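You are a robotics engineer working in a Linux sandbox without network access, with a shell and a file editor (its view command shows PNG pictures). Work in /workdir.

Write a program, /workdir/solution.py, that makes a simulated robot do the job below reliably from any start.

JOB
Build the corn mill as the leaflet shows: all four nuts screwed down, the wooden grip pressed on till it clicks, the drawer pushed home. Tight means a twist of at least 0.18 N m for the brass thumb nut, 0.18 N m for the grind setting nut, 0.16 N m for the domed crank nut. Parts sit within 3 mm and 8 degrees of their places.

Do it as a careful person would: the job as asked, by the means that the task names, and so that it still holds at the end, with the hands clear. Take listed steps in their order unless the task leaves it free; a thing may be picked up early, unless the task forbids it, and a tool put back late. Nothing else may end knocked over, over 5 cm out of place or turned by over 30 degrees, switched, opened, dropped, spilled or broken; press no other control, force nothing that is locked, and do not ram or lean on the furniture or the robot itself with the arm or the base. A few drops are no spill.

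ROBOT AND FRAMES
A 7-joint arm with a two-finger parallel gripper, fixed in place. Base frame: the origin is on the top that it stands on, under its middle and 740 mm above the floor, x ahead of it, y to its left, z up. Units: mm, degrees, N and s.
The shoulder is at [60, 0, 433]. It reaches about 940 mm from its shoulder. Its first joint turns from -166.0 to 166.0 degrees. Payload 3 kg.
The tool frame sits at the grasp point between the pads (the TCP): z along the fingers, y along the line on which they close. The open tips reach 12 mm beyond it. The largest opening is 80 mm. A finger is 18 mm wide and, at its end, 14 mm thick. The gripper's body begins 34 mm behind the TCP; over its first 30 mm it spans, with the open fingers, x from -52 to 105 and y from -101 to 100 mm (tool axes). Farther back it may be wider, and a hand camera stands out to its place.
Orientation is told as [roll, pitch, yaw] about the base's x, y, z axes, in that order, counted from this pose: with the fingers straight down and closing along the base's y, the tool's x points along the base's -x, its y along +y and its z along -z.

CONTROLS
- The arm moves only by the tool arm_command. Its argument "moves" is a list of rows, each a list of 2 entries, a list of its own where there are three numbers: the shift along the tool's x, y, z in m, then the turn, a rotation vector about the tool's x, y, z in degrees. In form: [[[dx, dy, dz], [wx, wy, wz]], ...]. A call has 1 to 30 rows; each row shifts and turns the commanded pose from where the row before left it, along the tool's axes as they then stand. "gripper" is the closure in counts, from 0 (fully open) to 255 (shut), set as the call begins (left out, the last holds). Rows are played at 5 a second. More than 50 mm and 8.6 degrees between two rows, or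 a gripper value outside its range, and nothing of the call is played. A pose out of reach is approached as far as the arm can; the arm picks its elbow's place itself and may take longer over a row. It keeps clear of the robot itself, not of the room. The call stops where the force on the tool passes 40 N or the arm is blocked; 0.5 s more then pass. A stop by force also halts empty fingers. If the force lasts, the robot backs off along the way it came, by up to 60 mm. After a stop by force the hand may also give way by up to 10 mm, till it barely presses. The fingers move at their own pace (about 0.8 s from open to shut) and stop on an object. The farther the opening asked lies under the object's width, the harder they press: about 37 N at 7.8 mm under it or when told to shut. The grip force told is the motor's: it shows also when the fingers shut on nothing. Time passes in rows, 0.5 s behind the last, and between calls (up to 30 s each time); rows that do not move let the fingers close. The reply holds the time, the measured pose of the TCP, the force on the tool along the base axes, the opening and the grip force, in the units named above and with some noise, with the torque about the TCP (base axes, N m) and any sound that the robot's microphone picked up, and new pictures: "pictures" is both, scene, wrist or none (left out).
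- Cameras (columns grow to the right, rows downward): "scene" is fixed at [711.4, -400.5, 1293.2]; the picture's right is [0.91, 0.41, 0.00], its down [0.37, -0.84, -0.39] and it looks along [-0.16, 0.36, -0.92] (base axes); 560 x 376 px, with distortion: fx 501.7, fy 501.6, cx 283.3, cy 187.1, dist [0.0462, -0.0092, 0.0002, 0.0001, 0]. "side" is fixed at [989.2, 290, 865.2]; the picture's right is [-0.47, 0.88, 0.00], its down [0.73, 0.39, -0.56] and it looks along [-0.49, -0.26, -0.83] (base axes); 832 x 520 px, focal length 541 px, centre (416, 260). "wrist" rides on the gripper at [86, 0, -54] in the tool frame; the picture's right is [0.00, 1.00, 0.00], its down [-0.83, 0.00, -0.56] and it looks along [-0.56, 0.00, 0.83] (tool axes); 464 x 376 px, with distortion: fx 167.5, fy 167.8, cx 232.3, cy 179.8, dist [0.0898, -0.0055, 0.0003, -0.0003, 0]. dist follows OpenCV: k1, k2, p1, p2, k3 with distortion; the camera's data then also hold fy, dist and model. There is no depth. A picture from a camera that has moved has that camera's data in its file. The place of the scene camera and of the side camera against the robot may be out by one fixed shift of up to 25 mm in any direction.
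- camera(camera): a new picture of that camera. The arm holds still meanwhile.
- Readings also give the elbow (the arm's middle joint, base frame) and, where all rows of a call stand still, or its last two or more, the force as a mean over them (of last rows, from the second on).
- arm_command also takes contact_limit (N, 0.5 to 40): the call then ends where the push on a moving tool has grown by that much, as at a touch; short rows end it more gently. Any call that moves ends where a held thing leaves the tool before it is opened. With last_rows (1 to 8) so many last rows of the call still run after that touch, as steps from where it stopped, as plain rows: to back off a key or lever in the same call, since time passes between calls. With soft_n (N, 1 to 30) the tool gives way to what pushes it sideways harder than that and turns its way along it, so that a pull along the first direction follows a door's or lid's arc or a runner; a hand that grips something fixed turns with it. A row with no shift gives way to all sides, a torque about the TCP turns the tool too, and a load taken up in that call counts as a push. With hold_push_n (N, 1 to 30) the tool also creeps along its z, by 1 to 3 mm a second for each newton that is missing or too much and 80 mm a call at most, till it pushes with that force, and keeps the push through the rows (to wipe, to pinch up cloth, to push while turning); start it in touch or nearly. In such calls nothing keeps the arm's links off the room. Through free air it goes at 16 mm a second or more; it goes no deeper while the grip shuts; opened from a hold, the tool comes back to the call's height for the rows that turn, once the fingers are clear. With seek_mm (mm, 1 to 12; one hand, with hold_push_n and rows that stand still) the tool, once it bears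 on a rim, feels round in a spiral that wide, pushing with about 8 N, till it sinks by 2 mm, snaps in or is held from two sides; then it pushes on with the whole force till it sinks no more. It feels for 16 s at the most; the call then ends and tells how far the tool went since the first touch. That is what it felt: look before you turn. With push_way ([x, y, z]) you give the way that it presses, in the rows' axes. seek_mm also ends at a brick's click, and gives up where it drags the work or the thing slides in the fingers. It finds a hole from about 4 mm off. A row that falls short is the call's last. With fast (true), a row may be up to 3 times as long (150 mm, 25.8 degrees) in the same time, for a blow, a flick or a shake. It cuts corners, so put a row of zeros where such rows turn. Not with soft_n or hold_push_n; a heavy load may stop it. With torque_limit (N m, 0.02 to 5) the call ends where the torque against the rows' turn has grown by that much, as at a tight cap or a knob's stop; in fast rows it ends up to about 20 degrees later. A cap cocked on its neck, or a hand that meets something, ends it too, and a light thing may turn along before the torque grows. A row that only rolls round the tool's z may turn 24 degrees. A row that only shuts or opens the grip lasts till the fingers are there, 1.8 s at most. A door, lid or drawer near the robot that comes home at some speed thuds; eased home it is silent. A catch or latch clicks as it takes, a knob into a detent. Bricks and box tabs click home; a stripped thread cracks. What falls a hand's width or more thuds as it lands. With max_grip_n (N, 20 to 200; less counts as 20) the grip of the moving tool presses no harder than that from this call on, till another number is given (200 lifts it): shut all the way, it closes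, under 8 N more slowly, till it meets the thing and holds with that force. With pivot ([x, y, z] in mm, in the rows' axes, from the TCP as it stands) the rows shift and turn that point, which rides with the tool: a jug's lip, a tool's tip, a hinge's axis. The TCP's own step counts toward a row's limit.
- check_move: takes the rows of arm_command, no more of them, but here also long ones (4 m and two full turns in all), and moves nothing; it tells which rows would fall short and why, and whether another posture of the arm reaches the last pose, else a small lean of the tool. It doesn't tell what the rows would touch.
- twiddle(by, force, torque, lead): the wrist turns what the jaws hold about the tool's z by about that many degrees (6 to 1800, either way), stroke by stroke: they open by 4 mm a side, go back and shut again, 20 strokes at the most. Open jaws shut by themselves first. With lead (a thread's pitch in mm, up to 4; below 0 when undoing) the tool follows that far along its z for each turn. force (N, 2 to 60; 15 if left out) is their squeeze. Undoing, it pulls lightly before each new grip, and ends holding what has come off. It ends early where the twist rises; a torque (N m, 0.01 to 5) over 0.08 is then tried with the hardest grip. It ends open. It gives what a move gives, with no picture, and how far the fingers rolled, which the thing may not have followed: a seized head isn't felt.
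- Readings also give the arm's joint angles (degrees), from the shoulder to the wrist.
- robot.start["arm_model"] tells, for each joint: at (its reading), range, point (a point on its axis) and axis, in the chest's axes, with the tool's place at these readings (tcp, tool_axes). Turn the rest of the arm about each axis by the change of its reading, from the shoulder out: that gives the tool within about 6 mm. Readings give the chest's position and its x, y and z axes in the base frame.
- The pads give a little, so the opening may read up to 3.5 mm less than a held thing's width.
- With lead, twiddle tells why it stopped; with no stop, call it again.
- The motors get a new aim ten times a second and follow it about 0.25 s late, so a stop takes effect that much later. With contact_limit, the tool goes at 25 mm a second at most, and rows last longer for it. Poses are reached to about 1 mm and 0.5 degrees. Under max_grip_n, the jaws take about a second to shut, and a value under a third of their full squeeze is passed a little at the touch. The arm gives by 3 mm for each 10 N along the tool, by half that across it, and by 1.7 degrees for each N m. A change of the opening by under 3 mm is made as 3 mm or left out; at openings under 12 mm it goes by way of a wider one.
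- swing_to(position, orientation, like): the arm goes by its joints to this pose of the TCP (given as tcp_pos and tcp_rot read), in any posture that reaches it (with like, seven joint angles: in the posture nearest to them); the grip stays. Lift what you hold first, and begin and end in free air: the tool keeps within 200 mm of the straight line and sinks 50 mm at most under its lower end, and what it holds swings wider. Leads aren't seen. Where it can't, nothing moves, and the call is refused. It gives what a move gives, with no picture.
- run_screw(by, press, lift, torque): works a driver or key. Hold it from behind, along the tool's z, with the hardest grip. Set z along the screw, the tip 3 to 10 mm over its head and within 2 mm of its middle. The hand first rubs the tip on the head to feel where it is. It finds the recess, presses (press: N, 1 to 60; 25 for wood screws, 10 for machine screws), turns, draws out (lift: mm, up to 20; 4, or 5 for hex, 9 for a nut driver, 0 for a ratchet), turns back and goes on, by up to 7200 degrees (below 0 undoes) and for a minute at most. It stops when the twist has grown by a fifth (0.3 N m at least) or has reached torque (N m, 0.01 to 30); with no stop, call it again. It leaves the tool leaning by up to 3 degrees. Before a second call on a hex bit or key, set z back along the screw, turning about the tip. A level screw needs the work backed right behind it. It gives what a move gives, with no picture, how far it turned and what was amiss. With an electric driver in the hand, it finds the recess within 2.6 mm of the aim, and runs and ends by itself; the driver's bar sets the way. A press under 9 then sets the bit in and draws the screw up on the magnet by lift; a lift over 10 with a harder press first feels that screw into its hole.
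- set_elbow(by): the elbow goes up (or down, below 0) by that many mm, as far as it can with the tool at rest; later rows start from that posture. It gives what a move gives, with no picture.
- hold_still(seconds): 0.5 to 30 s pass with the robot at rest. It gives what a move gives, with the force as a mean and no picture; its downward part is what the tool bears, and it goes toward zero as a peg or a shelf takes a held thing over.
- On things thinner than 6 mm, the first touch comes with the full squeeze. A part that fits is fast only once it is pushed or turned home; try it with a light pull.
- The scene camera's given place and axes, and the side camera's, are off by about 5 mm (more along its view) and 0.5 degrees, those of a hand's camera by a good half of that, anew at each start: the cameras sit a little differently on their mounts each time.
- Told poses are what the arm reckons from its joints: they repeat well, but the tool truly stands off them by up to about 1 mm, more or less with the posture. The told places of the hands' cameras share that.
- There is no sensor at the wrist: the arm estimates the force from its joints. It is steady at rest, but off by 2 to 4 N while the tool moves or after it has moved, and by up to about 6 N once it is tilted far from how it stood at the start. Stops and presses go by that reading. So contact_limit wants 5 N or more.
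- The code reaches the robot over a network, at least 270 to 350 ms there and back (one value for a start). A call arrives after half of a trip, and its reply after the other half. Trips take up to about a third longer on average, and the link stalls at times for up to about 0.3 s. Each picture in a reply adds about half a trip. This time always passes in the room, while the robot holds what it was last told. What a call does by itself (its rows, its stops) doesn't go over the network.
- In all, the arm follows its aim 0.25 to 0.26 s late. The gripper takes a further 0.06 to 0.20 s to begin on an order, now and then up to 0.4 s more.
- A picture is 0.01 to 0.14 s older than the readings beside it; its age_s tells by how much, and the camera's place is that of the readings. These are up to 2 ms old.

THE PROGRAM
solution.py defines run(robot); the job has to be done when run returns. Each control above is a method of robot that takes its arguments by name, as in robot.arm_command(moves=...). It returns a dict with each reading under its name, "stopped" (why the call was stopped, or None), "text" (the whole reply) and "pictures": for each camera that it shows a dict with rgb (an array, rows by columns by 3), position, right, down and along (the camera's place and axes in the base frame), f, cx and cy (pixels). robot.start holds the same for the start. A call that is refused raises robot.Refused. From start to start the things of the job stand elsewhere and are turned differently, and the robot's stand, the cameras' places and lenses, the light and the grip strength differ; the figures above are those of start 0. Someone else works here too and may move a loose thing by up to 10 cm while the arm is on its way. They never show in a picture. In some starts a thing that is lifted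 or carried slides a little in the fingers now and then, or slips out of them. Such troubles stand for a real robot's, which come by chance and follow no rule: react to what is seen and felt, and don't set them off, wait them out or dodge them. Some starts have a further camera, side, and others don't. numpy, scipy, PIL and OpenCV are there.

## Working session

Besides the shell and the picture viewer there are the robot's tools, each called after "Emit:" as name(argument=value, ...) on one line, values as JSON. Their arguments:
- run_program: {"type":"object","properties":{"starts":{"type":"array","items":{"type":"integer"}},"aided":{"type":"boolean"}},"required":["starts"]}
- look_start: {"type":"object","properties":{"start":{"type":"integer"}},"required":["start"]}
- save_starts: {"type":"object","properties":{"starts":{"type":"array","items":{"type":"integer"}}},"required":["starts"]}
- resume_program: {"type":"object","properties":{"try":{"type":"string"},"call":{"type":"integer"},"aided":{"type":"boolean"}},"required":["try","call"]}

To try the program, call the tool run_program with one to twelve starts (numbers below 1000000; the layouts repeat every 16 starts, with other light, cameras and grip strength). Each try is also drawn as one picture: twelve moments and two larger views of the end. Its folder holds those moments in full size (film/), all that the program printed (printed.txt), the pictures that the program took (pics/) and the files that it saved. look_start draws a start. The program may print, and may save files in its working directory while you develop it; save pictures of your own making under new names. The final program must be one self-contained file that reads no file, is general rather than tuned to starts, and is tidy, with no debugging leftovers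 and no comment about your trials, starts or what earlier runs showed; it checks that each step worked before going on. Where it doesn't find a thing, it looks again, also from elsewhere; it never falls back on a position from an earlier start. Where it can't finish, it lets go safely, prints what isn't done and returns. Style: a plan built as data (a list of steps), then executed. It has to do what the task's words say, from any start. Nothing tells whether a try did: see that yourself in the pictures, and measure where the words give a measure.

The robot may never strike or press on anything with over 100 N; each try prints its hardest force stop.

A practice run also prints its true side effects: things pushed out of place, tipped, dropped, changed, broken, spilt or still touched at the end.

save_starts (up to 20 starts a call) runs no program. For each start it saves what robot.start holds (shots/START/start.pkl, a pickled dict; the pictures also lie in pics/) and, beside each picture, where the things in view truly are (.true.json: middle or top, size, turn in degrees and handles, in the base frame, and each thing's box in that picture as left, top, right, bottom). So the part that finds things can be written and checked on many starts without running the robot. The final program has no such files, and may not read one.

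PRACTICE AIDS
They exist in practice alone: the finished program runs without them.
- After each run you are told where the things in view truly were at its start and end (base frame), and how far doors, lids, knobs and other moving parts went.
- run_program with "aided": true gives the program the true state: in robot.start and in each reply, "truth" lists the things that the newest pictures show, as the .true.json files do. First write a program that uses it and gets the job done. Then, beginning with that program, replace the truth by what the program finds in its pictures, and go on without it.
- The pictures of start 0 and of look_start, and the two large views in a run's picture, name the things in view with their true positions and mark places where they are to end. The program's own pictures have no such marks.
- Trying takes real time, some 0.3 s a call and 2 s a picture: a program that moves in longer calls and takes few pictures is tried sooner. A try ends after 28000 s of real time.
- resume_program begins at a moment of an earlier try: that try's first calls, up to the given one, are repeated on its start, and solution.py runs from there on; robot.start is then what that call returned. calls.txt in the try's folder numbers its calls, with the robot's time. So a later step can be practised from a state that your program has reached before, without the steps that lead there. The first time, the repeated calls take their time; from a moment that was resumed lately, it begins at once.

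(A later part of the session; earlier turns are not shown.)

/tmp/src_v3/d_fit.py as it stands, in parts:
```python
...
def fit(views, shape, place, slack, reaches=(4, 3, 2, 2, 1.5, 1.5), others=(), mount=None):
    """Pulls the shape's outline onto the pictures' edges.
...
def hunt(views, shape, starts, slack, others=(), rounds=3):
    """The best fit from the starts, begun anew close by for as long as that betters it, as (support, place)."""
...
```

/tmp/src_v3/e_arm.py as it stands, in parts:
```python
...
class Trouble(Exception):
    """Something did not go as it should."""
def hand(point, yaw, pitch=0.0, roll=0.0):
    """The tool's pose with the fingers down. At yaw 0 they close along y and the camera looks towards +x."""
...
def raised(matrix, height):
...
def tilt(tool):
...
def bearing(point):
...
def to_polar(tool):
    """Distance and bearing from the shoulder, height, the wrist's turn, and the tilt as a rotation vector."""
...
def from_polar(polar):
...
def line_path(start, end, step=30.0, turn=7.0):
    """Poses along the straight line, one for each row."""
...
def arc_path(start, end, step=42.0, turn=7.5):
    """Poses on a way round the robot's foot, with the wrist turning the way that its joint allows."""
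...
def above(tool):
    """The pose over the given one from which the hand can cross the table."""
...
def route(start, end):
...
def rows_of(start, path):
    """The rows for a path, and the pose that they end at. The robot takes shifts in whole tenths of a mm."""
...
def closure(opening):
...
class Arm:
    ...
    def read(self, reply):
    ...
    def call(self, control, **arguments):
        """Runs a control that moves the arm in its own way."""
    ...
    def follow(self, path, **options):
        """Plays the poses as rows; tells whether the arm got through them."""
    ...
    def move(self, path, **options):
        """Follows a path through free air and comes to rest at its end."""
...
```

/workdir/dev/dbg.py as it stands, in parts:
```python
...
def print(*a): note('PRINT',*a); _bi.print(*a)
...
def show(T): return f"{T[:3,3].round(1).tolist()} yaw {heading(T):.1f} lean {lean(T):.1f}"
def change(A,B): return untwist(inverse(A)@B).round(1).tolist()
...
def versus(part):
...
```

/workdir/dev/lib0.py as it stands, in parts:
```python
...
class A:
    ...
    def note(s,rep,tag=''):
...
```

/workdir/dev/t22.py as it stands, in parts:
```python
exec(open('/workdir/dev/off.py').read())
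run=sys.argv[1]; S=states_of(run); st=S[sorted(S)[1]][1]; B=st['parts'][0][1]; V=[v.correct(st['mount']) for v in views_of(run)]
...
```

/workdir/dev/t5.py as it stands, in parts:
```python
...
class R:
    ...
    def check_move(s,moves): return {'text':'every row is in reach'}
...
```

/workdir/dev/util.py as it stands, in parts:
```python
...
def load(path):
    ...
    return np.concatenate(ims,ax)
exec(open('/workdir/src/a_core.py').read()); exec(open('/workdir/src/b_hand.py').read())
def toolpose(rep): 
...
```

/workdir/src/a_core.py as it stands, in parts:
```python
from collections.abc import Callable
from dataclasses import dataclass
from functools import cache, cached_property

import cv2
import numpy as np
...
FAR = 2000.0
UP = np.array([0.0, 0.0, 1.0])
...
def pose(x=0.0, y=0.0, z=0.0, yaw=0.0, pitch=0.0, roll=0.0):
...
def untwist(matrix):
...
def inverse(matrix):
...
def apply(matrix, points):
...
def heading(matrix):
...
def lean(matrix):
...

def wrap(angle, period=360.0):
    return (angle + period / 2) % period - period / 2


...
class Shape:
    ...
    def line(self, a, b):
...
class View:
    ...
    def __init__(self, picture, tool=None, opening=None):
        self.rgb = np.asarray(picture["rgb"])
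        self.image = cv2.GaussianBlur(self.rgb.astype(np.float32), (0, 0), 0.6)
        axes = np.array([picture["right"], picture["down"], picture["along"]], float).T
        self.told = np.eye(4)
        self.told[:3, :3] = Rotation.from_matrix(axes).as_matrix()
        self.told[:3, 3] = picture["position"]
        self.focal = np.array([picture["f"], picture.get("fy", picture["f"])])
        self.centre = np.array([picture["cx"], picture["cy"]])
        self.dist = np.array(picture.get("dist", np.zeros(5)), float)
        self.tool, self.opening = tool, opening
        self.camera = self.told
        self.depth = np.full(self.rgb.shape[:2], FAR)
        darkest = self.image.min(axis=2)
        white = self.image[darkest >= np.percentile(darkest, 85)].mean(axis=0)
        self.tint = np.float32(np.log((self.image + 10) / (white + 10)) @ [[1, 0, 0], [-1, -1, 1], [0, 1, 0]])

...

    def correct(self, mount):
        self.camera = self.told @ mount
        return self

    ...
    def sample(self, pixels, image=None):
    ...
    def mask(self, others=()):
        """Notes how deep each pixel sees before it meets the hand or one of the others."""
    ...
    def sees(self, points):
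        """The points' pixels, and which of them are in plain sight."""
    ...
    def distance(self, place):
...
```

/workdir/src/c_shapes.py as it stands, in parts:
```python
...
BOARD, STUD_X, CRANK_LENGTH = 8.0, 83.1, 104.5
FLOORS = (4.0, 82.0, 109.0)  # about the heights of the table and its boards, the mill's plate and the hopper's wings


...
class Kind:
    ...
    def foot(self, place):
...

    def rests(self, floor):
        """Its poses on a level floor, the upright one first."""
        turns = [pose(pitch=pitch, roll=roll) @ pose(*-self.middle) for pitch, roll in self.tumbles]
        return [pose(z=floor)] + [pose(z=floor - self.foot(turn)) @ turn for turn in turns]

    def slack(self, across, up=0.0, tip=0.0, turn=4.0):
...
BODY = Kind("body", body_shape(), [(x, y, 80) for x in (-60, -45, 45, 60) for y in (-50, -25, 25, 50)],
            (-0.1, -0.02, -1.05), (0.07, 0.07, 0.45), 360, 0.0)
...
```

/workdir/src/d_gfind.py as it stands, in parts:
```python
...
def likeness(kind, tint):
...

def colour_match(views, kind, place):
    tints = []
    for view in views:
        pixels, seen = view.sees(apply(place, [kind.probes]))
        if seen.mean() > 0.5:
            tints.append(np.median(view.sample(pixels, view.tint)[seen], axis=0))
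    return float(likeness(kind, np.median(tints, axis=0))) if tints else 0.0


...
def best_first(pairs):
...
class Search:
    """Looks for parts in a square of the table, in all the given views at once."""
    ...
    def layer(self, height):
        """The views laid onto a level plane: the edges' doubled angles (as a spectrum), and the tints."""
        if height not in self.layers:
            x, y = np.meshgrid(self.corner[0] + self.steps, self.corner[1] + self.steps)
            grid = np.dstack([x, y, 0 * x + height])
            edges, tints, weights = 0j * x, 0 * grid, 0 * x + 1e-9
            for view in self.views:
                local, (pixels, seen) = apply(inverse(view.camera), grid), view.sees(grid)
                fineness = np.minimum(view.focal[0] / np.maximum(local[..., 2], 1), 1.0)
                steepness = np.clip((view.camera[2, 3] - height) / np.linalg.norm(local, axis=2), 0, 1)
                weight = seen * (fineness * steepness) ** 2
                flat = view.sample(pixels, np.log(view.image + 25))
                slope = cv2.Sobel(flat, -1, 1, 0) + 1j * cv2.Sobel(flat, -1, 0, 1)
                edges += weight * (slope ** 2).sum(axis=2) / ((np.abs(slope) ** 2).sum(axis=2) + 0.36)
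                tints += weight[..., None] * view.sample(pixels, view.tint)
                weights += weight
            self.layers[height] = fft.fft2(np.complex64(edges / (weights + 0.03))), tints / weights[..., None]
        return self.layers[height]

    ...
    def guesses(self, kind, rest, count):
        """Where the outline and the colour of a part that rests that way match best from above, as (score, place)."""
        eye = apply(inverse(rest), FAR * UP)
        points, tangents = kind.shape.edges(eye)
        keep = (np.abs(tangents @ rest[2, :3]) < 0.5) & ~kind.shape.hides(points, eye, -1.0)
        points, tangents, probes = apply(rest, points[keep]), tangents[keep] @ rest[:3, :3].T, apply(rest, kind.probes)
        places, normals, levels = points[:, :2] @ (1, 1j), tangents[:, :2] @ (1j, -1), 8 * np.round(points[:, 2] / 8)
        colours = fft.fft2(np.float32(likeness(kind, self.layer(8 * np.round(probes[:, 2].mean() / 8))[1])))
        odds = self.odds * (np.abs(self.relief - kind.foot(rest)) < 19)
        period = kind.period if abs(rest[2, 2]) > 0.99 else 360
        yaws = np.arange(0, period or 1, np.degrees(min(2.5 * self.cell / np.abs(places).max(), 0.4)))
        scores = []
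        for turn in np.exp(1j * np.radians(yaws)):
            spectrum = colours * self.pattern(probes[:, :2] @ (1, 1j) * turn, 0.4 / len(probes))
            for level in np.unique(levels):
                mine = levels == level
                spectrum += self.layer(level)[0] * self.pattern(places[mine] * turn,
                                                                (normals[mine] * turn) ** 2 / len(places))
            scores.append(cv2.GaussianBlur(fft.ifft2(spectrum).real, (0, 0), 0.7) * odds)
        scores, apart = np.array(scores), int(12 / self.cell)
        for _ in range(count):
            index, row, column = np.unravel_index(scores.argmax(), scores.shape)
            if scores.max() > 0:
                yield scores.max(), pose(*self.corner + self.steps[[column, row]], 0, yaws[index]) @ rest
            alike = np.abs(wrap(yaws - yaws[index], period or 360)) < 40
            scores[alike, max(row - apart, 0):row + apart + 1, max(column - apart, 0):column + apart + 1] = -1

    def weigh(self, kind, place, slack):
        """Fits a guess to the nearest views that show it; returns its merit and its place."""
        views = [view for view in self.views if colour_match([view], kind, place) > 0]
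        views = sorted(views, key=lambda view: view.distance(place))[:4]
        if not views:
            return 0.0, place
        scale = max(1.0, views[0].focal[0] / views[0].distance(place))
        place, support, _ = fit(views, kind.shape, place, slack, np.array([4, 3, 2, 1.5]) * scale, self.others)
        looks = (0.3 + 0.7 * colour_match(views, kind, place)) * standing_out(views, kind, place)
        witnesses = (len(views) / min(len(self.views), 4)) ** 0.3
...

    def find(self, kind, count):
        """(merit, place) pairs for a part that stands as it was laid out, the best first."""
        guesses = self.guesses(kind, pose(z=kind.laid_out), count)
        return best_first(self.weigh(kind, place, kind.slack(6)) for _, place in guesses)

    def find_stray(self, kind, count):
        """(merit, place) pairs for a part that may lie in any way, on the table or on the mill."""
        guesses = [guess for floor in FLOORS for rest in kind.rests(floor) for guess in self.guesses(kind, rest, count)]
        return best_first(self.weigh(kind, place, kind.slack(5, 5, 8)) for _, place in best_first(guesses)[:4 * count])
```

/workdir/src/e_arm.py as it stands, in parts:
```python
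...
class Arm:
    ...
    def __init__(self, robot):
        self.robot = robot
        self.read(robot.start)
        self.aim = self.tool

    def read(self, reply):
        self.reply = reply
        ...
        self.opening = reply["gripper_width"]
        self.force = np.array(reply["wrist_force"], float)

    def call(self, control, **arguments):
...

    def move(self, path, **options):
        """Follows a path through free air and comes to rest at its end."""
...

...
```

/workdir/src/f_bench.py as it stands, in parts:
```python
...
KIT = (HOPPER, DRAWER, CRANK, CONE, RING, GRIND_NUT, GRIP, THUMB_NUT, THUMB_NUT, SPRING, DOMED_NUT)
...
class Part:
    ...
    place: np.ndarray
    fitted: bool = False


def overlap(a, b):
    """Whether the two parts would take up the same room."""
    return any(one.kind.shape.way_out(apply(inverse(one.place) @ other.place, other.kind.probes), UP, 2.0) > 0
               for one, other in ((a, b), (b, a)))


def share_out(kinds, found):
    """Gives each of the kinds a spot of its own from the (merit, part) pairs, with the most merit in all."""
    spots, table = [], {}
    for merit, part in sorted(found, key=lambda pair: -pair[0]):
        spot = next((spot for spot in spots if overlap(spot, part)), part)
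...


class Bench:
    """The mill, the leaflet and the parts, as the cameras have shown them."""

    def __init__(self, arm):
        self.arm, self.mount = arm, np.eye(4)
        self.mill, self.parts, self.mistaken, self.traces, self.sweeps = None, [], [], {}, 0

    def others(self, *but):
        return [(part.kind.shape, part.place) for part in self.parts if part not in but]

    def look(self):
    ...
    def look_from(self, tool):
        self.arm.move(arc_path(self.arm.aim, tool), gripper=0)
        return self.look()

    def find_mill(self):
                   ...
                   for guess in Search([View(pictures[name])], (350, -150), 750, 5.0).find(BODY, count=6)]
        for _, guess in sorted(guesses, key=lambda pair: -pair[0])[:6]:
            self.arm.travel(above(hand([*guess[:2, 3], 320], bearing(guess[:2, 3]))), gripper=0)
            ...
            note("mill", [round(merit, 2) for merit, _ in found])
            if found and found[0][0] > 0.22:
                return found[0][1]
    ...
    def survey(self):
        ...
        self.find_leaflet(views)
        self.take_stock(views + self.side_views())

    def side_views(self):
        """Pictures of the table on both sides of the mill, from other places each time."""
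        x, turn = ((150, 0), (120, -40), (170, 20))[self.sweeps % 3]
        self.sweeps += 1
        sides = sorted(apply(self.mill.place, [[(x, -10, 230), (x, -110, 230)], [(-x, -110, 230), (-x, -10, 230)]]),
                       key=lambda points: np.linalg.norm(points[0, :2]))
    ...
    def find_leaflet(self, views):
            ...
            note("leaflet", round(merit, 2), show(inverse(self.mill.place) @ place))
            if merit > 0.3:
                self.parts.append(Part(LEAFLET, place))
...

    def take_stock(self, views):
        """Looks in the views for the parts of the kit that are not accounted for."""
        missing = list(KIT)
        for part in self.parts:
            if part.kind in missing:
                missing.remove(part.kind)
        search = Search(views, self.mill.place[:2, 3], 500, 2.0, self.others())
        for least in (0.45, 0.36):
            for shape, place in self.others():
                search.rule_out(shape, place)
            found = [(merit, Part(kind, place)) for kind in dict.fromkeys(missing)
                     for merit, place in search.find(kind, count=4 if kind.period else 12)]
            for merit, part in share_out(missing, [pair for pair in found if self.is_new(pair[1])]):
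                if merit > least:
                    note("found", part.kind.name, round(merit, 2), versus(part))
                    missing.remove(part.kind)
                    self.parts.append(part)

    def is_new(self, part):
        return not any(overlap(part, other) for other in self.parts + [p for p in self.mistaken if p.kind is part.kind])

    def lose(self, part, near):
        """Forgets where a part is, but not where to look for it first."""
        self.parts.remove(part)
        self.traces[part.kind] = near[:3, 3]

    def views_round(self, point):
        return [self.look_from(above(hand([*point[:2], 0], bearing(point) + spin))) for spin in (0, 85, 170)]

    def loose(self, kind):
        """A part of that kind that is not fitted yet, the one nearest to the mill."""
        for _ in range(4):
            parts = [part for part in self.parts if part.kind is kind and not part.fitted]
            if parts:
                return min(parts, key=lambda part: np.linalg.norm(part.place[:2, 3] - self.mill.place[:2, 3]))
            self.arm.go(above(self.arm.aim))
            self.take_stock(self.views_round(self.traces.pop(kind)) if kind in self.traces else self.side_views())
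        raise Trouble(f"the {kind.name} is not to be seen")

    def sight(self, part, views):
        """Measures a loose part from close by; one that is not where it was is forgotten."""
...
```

```bash
cd /workdir && python3 - <<'E'
def edit(p,*pairs):
    s=open(p).read()
    for a,b in pairs:
        assert s.count(a)==1,(p,a,s.count(a)); s=s.replace(a,b)
    open(p,'w').write(s)
open('dev/ed.py','w').write('''def edit(p,*pairs):
    p='/workdir/'+p; s=open(p).read()
    for a,b in pairs:
        assert s.count(a)==1,(p,a,s.count(a)); s=s.replace(a,b)
    open(p,'w').write(s)
def swap(p,a,b,new):
    p='/workdir/'+p; s=open(p).read(); i=s.index(a); j=s.index(b,i+1) if b else len(s); open(p,'w').write(s[:i]+new+s[j:])
''')
edit('src/a_core.py',
('''        self.depth = np.full(self.rgb.shape[:2], FAR)
''','''        self.depth = np.full(self.rgb.shape[:2], FAR)
        self.change = np.zeros(self.rgb.shape[:2], np.float32)
'''),
('''    def correct(self, mount):''','''    def compare(self, earlier):
        """Notes how much each pixel has changed (0 to 1) since an earlier view from the same place."""
        now, before = np.log(self.image + 25), np.log(earlier.image + 25)
        now -= np.median(now - before, axis=(0, 1))
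        beyond = np.maximum(now - cv2.dilate(before, None), cv2.erode(before, None) - now).clip(0).sum(axis=2)
        self.change = np.where(earlier.depth < FAR, 0.25, beyond ** 2 / (beyond ** 2 + 0.3 ** 2)).astype(np.float32)
        return self

    def correct(self, mount):'''),
('''from dataclasses import dataclass
''','''from dataclasses import dataclass, field
'''),
('''def wrap(angle''','''def gap(a, b):
    """How far apart two poses are, seen from above."""
    return np.linalg.norm(a[:2, 3] - b[:2, 3])


def wrap(angle'''))
edit('src/c_shapes.py',
('''FLOORS = (4.0, 82.0, 109.0)  # about the heights of the table and its boards, the mill's plate and the hopper's wings
''','''FLOORS = (0.0, BOARD, 80.0, 91.5, 108.5)  # the table, the kit's boards, the mill's plate and socket, the hopper's wings
STOREYS = (4.0, 84.0, 109.0)  # the floors, as far as a picture from afar tells them apart
'''),
('''    def rests(self, floor):
        """Its poses on a level floor, the upright one first."""
        turns = [pose(pitch=pitch, roll=roll) @ pose(*-self.middle) for pitch, roll in self.tumbles]
        return [pose(z=floor)] + [pose(z=floor - self.foot(turn)) @ turn for turn in turns]
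''','''    def rests(self, floor, propped=()):
        """Its poses on a level floor, and those in which it is propped up by the given angles."""
        angles = [(0, 0), *self.tumbles, *((pitch, 0) for pitch in propped)]
        turns = [pose(pitch=pitch, roll=roll) @ pose(*-self.middle) for pitch, roll in angles]
        return [pose(z=floor - self.foot(turn)) @ turn for turn in turns]

    def upright(self, place, floor):
        """The pose in which it would stand on that floor, with its middle over the same spot."""
        return pose(*apply(place, self.middle)[:2], floor, heading(place)) @ pose(*-self.middle[:2])

    def face_up(self, place):
        flipped = place @ pose(*self.middle, pitch=180) @ pose(*-self.middle)
        return flipped if self.two_faced and lean(place) > 90 else place
'''))
edit('src/d_fit.py',('''    return best
''','''    return best


def hunt_along(views, shape, place, direction, slack, others=()):
    """The best fit at the place or, where that is clearly better, some way off it in that direction."""
    there = hunt(views, shape, [place], slack, others)
    beyond = hunt(views, shape, [pose(*direction * way) @ place for way in (4, 8, 12, 16)], slack, others)
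    return there if there[0] + 0.07 > beyond[0] else beyond
'''))
edit('src/d_gfind.py',
('''def colour_match(views, kind, place):
    tints = []
    for view in views:
        pixels, seen = view.sees(apply(place, [kind.probes]))
        if seen.mean() > 0.5:
            tints.append(np.median(view.sample(pixels, view.tint)[seen], axis=0))
    return float(likeness(kind, np.median(tints, axis=0))) if tints else 0.0
''','''def probed(view, kind, place, image):
    """The image's values on the part, where the view shows it."""
    pixels, seen = view.sees(apply(place, [kind.probes]))
    return view.sample(pixels, image)[seen]


def showing(views, kind, place):
    """The views that show the part, the nearest first."""
    views = [view for view in views if view.sees(apply(place, kind.probes))[1].mean() > 0.5]
    return sorted(views, key=lambda view: view.distance(place))


def colour_match(views, kind, place):
    tints = [np.median(probed(view, kind, place, view.tint), axis=0) for view in showing(views, kind, place)]
    return float(likeness(kind, np.median(tints, axis=0))) if tints else 0.0


def newness(views, kind, place):
    changes = [probed(view, kind, place, view.change).mean() for view in showing(views, kind, place)]
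    return float(np.sum(changes) / (len(changes) + 0.5))
'''),
('''(as a spectrum), and the tints."""''','''(as a spectrum), the tints and the change."""'''),
('''            edges, tints, weights = 0j * x, 0 * grid, 0 * x + 1e-9''','''            edges, tints, change, weights = 0j * x, 0 * grid, 0 * x, 0 * x + 1e-9'''),
('''                weights += weight
            self.layers[height] = fft.fft2(np.complex64(edges / (weights + 0.03))), tints / weights[..., None]
''','''                change += weight * view.sample(pixels, view.change)
                weights += weight
            self.layers[height] = (fft.fft2(np.complex64(edges / (weights + 0.03))), tints / weights[..., None],
                                   change / (weights + 0.03))
'''),
('''        colours = fft.fft2(np.float32(likeness(kind, self.layer(8 * np.round(probes[:, 2].mean() / 8))[1])))
''','''        _, tints, change = self.layer(8 * np.round(probes[:, 2].mean() / 8))
        colours = fft.fft2(np.float32(likeness(kind, tints) + 1.5 * change))
'''),
('''        views = [view for view in self.views if colour_match([view], kind, place) > 0]
        views = sorted(views, key=lambda view: view.distance(place))[:4]
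''','''        views = showing(self.views, kind, place)[:4]
'''),
('''    def find_stray(self, kind, count):''','''    def find_stray(self, kind, count, propped=()):'''),
('''        guesses = [guess for floor in FLOORS for rest in kind.rests(floor) for guess in self.guesses(kind, rest, count)]
        return best_first(self.weigh(kind, place, kind.slack(5, 5, 8)) for _, place in best_first(guesses)[:4 * count])
''','''        rests = [rest for floor in STOREYS if floor < self.relief.max() + 19 for rest in kind.rests(floor, propped)]
        guesses = best_first(guess for rest in rests for guess in self.guesses(kind, rest, count))
        return best_first(self.weigh(kind, place, kind.slack(5, 5, 10)) for _, place in guesses[:30])
'''))
E
python3 - <<'E'
import sys; sys.path.insert(0,'/workdir/dev'); from ed import *
edit('src/f_bench.py',
('''    fitted: bool = False

''','''    fitted: bool = False
    lost: bool = False  # whether its place is only a guess
    stray: bool = False  # whether it has left the place where it was laid out
    views: list = field(default_factory=list)  # the close views of it as it lies now

    @property
    def middle(self):
        return pose(*apply(self.place, self.kind.middle))

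'''),
("sorted(found, key=lambda pair: -pair[0])","best_first(found)"),
("sorted(guesses, key=lambda pair: -pair[0])","best_first(guesses)"),
('''        self.mill, self.parts, self.mistaken, self.traces, self.sweeps = None, [], [], {}, 0
''','''        self.mill, self.parts, self.first_views, self.spots = None, [], [], []
'''),
("for part in self.parts if part not in but]","for part in self.parts if part not in but and not part.lost]"),
('''        self.arm.move(arc_path(self.arm.aim, tool), gripper=0)
''','''        self.arm.move(arc_path(self.arm.aim, tool), tolerance=FAR, gripper=0)
'''),
("found[0][0] > 0.22","found[0][0] > 0.13"),("if merit > 0.3:","if merit > 0.17:"),
('''        self.take_stock(views + self.side_views())

    def side_views(self):
        """Pictures of the table on both sides of the mill, from other places each time."""
        x, turn = ((150, 0), (120, -40), (170, 20))[self.sweeps % 3]
        self.sweeps += 1
''','''        views += self.side_views(150, 0)
        self.take_stock(views)
        laid_out = [part for part in self.parts if part.kind in KIT and not part.lost]
        self.first_views = [view.mask([(part.kind.shape, part.place) for part in laid_out]) for view in views]
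        self.spots = spots_between(laid_out)

    def side_views(self, x, turn):
        """Pictures of the table from that far out on both sides of the mill."""
'''),
('''class Bench:''','''def spots_between(parts):
    """Bare places on the kit's boards: half way between two parts, and clear of the pegs and rests under them."""
    pairs = [(a.middle, b.middle) for a, b in combinations(parts, 2) if 70 < gap(a.middle, b.middle) < 190]
    spots = [pose(*(a[:2, 3] + b[:2, 3]) / 2, BOARD) for a, b in pairs]
    return [spot for spot in spots
            if all(gap(spot, part.middle) > (32 if part.kind.laid_out == BOARD else 80) for part in parts)]


class Bench:'''))
edit('src/a_core.py',("from functools import cache, cached_property\n","from functools import cache, cached_property\nfrom itertools import combinations\n"))
swap('src/f_bench.py','    def take_stock(',None,'''    def take_stock(self, views):
        """Finds the parts of the kit in the views; those that do not show count as lost."""
        missing = list(KIT)
        for least in (0.3, 0.24):
            search = Search(views, self.mill.place[:2, 3], 500, 2.0, self.others())
            found = [(merit, Part(kind, place)) for kind in dict.fromkeys(missing)
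                     for merit, place in search.find(kind, count=4 if kind.period else 12)]
            found = [pair for pair in found if not any(overlap(pair[1], other) for other in self.parts)]
            for merit, part in share_out(missing, found):
                if merit > least:
                    note("found", part.kind.name, round(merit, 2), versus(part))
                    missing.remove(part.kind)
                    self.parts.append(part)
        self.parts += [Part(kind, self.mill.place, lost=True) for kind in missing]

    def cloud(self, near, *but, reach=300):
        """Points on the things round a place."""
        points = np.vstack([apply(place, shape.cloud) for shape, place in self.others(*but)])
        return points[np.linalg.norm(points[:, :2] - near[:2, 3], axis=1) < reach]

    def close_views(self, point):
        """Pictures of a place from three sides, from as low as the hand can turn over it."""
        arm, polar = self.arm, to_polar(hand(point[:3, 3] + 55 * UP, 0))
        polar[0] = np.clip(polar[0], 290, 730)
        tools = [from_polar(np.r_[polar[:3], spin, 0, 0]) for spin in np.linspace(-60, 160, 17)]
        points = self.cloud(point)
        rise = max(rise_over(hand_bodies(tool, 80), points) for tool in tools)
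        tools = [raised(tool, rise) for tool in tools[::8 if to_polar(arm.aim)[3] < 50 else -8]]
        if gap(arm.aim, tools[0]) > 5 or tilt(arm.aim) > 5 or arm.aim[2, 3] < tools[0][2, 3] - 5:
            arm.travel(tools[0], tolerance=FAR)
        return [self.look_from(tool) for tool in tools]

    def make_out(self, part):
        """Works out from a part's close views how it lies near its place; returns (support, place)."""
        kind, others = part.kind, self.others(part)
        search = Search(part.views, part.middle[:2, 3], 45 + np.ptp(kind.shape.corners, axis=0).max(), 1.5, others)
        found = search.find_stray(kind, 3, propped=(25, 55)) + [search.weigh(kind, part.place, kind.slack(5, 5, 10))]
        found, fits = best_first(found), []
        for merit, start in found[:5]:
            if merit >= 0.6 * found[0][0]:
                support, place = hunt(part.views, kind.shape, [start], kind.slack(3, 3, 10, 6), others, 2)
                lies_flat = any(abs(lean(place) - lean(rest)) < 8 for rest in kind.rests(0)[1:])
                fits.append((support + 0.05 * lies_flat, support, kind.face_up(place)))
        place = best_first(fits)[0][2]
        starts = [kind.upright(place, floor) for floor in {*FLOORS, kind.laid_out} if abs(floor - kind.foot(place)) < 10]
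        if starts:
            support, place = hunt(part.views, kind.shape, starts, kind.slack(3), others)
            fits.append((support + 0.08, support, place))
        _, support, place = best_first(fits)[0]
        note("make out", kind.name, round(found[0][0], 2), [(round(f[1], 2), round(lean(f[2]))) for f in fits], "col", round(colour_match(part.views, kind, place), 2), show(place), versus(Part(kind, place)))
        return support * (colour_match(part.views, kind, place) > 0.1), place

    def examine(self, part):
        """Looks closely at where a part is thought to be; tells whether it is there."""
        part.lost = part.stray = True
        part.views = self.close_views(part.middle)
        support, place = self.make_out(part)
        if support > 0.45:
            part.place, part.lost = place, False
        return not part.lost

    def rummage(self, part):
        """Looks for a lost part where the table has changed since the survey, and then from other places."""
        kind, tried = part.kind, []
        for sweep in (None, (120, -40), (170, 20)):
            self.arm.go(above(self.arm.aim), tolerance=FAR)
            views = (self.side_views(*sweep) if sweep else
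                     [self.look_from(view.tool).compare(view) for view in self.first_views])
            found = Search(views, self.mill.place[:2, 3], 500, 2.0, self.others()).find_stray(kind, 8)
            found = [((merit + 0.15) * (0.2 + newness(views, kind, place)), Part(kind, place)) for merit, place in found]
            note("rummage", [(round(m, 2), p.middle[:3, 3].round().tolist()) for m, p in best_first(found)[:6]])
            allowed = len(tried) + 4
            for _, guess in best_first(found):
                if len(tried) < allowed and all(gap(guess.middle, other) > 30 for other in tried):
                    tried.append(guess.middle)
                    part.place = guess.place
                    if self.examine(part):
                        return
        raise Trouble(f"the {kind.name} is not to be seen")

    def loose(self, kind):
        """A part of that kind that is not fitted yet: one that has gone astray, or the one nearest to the mill."""
        part = min((part for part in self.parts if part.kind is kind and not part.fitted),
                   key=lambda part: (not part.stray, part.lost, gap(part.place, self.mill.place)))
        if part.lost:
            self.rummage(part)
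        return part

    def sight(self, part):
        """Measures a loose part once more as the hand comes near it."""
        kind, others = part.kind, self.others(part)
        view = self.look()
        part.views.append(view)
        slack = kind.slack(4) if lean(part.place) < 0.01 else kind.slack(2, 2, 4)
        _, place = hunt(part.views, kind.shape, [part.place], slack, others)
        support, _ = hunt([view], kind.shape, [place], kind.slack(1, turn=1), others, 0)
        note("sight", kind.name, round(support, 2), change(part.place, place), versus(Part(kind, place)))
        if support < 0.35:
            part.lost = part.stray = True
            raise Trouble(f"the {kind.name} is no longer where it was")
        part.place = place

    def sight_mill(self, view):
        """Follows the mill, with all that is on it, to where the view shows it."""
        others, slack = self.others(self.mill), BODY.slack(2, turn=1)
        place, support, _ = fit([view], BODY.shape, self.mill.place, slack, others=others)
        note("sight mill", round(support, 2), change(self.mill.place, place), versus(Part(BODY, place)))
        if support < 0.3:
            found = Search([view], place[:2, 3], 250, 3.0).find(BODY, count=4)
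            starts = [pose(*guess[:2, 3], 0, heading(place) + wrap(heading(guess) - heading(place), 180))
                      for _, guess in found]
            support, place = hunt([view], BODY.shape, [place, *starts], BODY.slack(4, turn=2), others)
        if support >= 0.3:
            shift = place @ inverse(self.mill.place)
            for part in self.parts:
                if part.fitted:
                    part.place = shift @ part.place
''')
swap('src/e_arm.py','    def move(self',None,'''    def move(self, path, tolerance=10.0, **options):
        """Follows a path through free air and comes to rest at its end."""
        if not self.follow(path + path[-1:], **options):
            if self.reply["stopped"] or np.linalg.norm(untwist(inverse(self.tool) @ path[-1])) > tolerance:
                raise Trouble(f"the arm did not get there ({self.reply['stopped'] or 'out of reach'})")
        note("landed", (self.tool[:3, 3] - path[-1][:3, 3]).round(1), change(path[-1], self.tool)[3:])
        self.aim = self.tool

    def go(self, end, **options):
        self.move(line_path(self.aim, end), **options)

    def travel(self, end, **options):
        self.move(route(self.aim, end), **options)

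    def reaches(self, *paths):
        """Whether the arm could follow the paths, one after the other."""
        share = 30 // len(paths)
        rows, _ = rows_of(self.aim, [tool for path in paths for tool in path[::-len(path) // share][::-1]])
        try:
            return "every row is in reach" in self.robot.check_move(moves=rows)["text"]
        except self.robot.Refused:
            return False

    def unwind(self):
        """Gives the arm a plain posture again where its upper arm has come to be twisted."""
        if abs(self.reply["joint angles"][2]) > 60:
            azimuth = bearing(self.aim[:3, 3])
            self.go(above(self.aim), tolerance=FAR)
            self.move(arc_path(self.aim, from_polar([540, azimuth, 380, 45, 0, 0])), tolerance=40)
            self.call("swing_to", position=self.reply["tcp_pos"], orientation=self.reply["tcp_rot"],
                      like=[azimuth, 0, 0, 125, 0, 35, -45])

    def jaws(self, opening):
        self.follow([self.aim], gripper=closure(opening))

    def rolling(self, angle, lead):
        """A path that waits for the jaws, then rolls about the tool's axis as a screw of that lead does."""
        shares = np.linspace(0, 1, int(np.ceil(abs(angle) / 23.5)) + 1)
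        return [self.aim @ pose(z=lead * angle * share / 360, yaw=angle * share) for share in shares]
''')
edit('src/e_arm.py',
('''        self.robot = robot
''','''        self.robot, self.snaps = robot, 0
'''),
('''        self.force = np.array(reply["wrist_force"], float)
''','''        self.snaps += any(line.startswith("heard") and "snap" in line for line in reply.get("text", "").splitlines())
'''))
E
python3 - <<'E'
import pickle
L=pickle.load(open('/workdir/runs/018_start1/log.pkl','rb'))
print(L[0][1].keys())
for t,r in L:
    if 'heard' in r.get('text',''): print([l for l in r['text'].split('\n') if 'heard' in l], r.get('heard'), list(r)); break
for f in ['018_start5','017_start3']:
  for t,r in pickle.load(open(f'/workdir/runs/{f}/log.pkl','rb')):
    if 'out of reach' in r.get('text','') and 'tcp_pos' in r: print([l for l in r['text'].split('\n') if 'reach' in l]); break
E
```

```text
dict_keys(['stopped', 'text', 'time_s', 'tcp_pos', 'tcp_rot', 'wrist_force', 'moment', 'gripper_width', 'grasp_force', 'joint angles', 'elbow', 'chest position', 'chest axes', 'truth', 'pictures', 'arm_model'])
['heard: thud'] thud ['stopped', 'text', 'time_s', 'tcp_pos', 'tcp_rot', 'wrist_force', 'moment', 'gripper_width', 'grasp_force', 'joint angles', 'elbow', "joints allow a turn about the tool's z of", 'chest position', 'chest axes', 'heard', 'truth', 'pictures']
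["out of reach, approached as far as the arm can: row 7 (row 7: the arm would meet the robot's body; short by 4.0 mm and 0.0 degrees)"]
```

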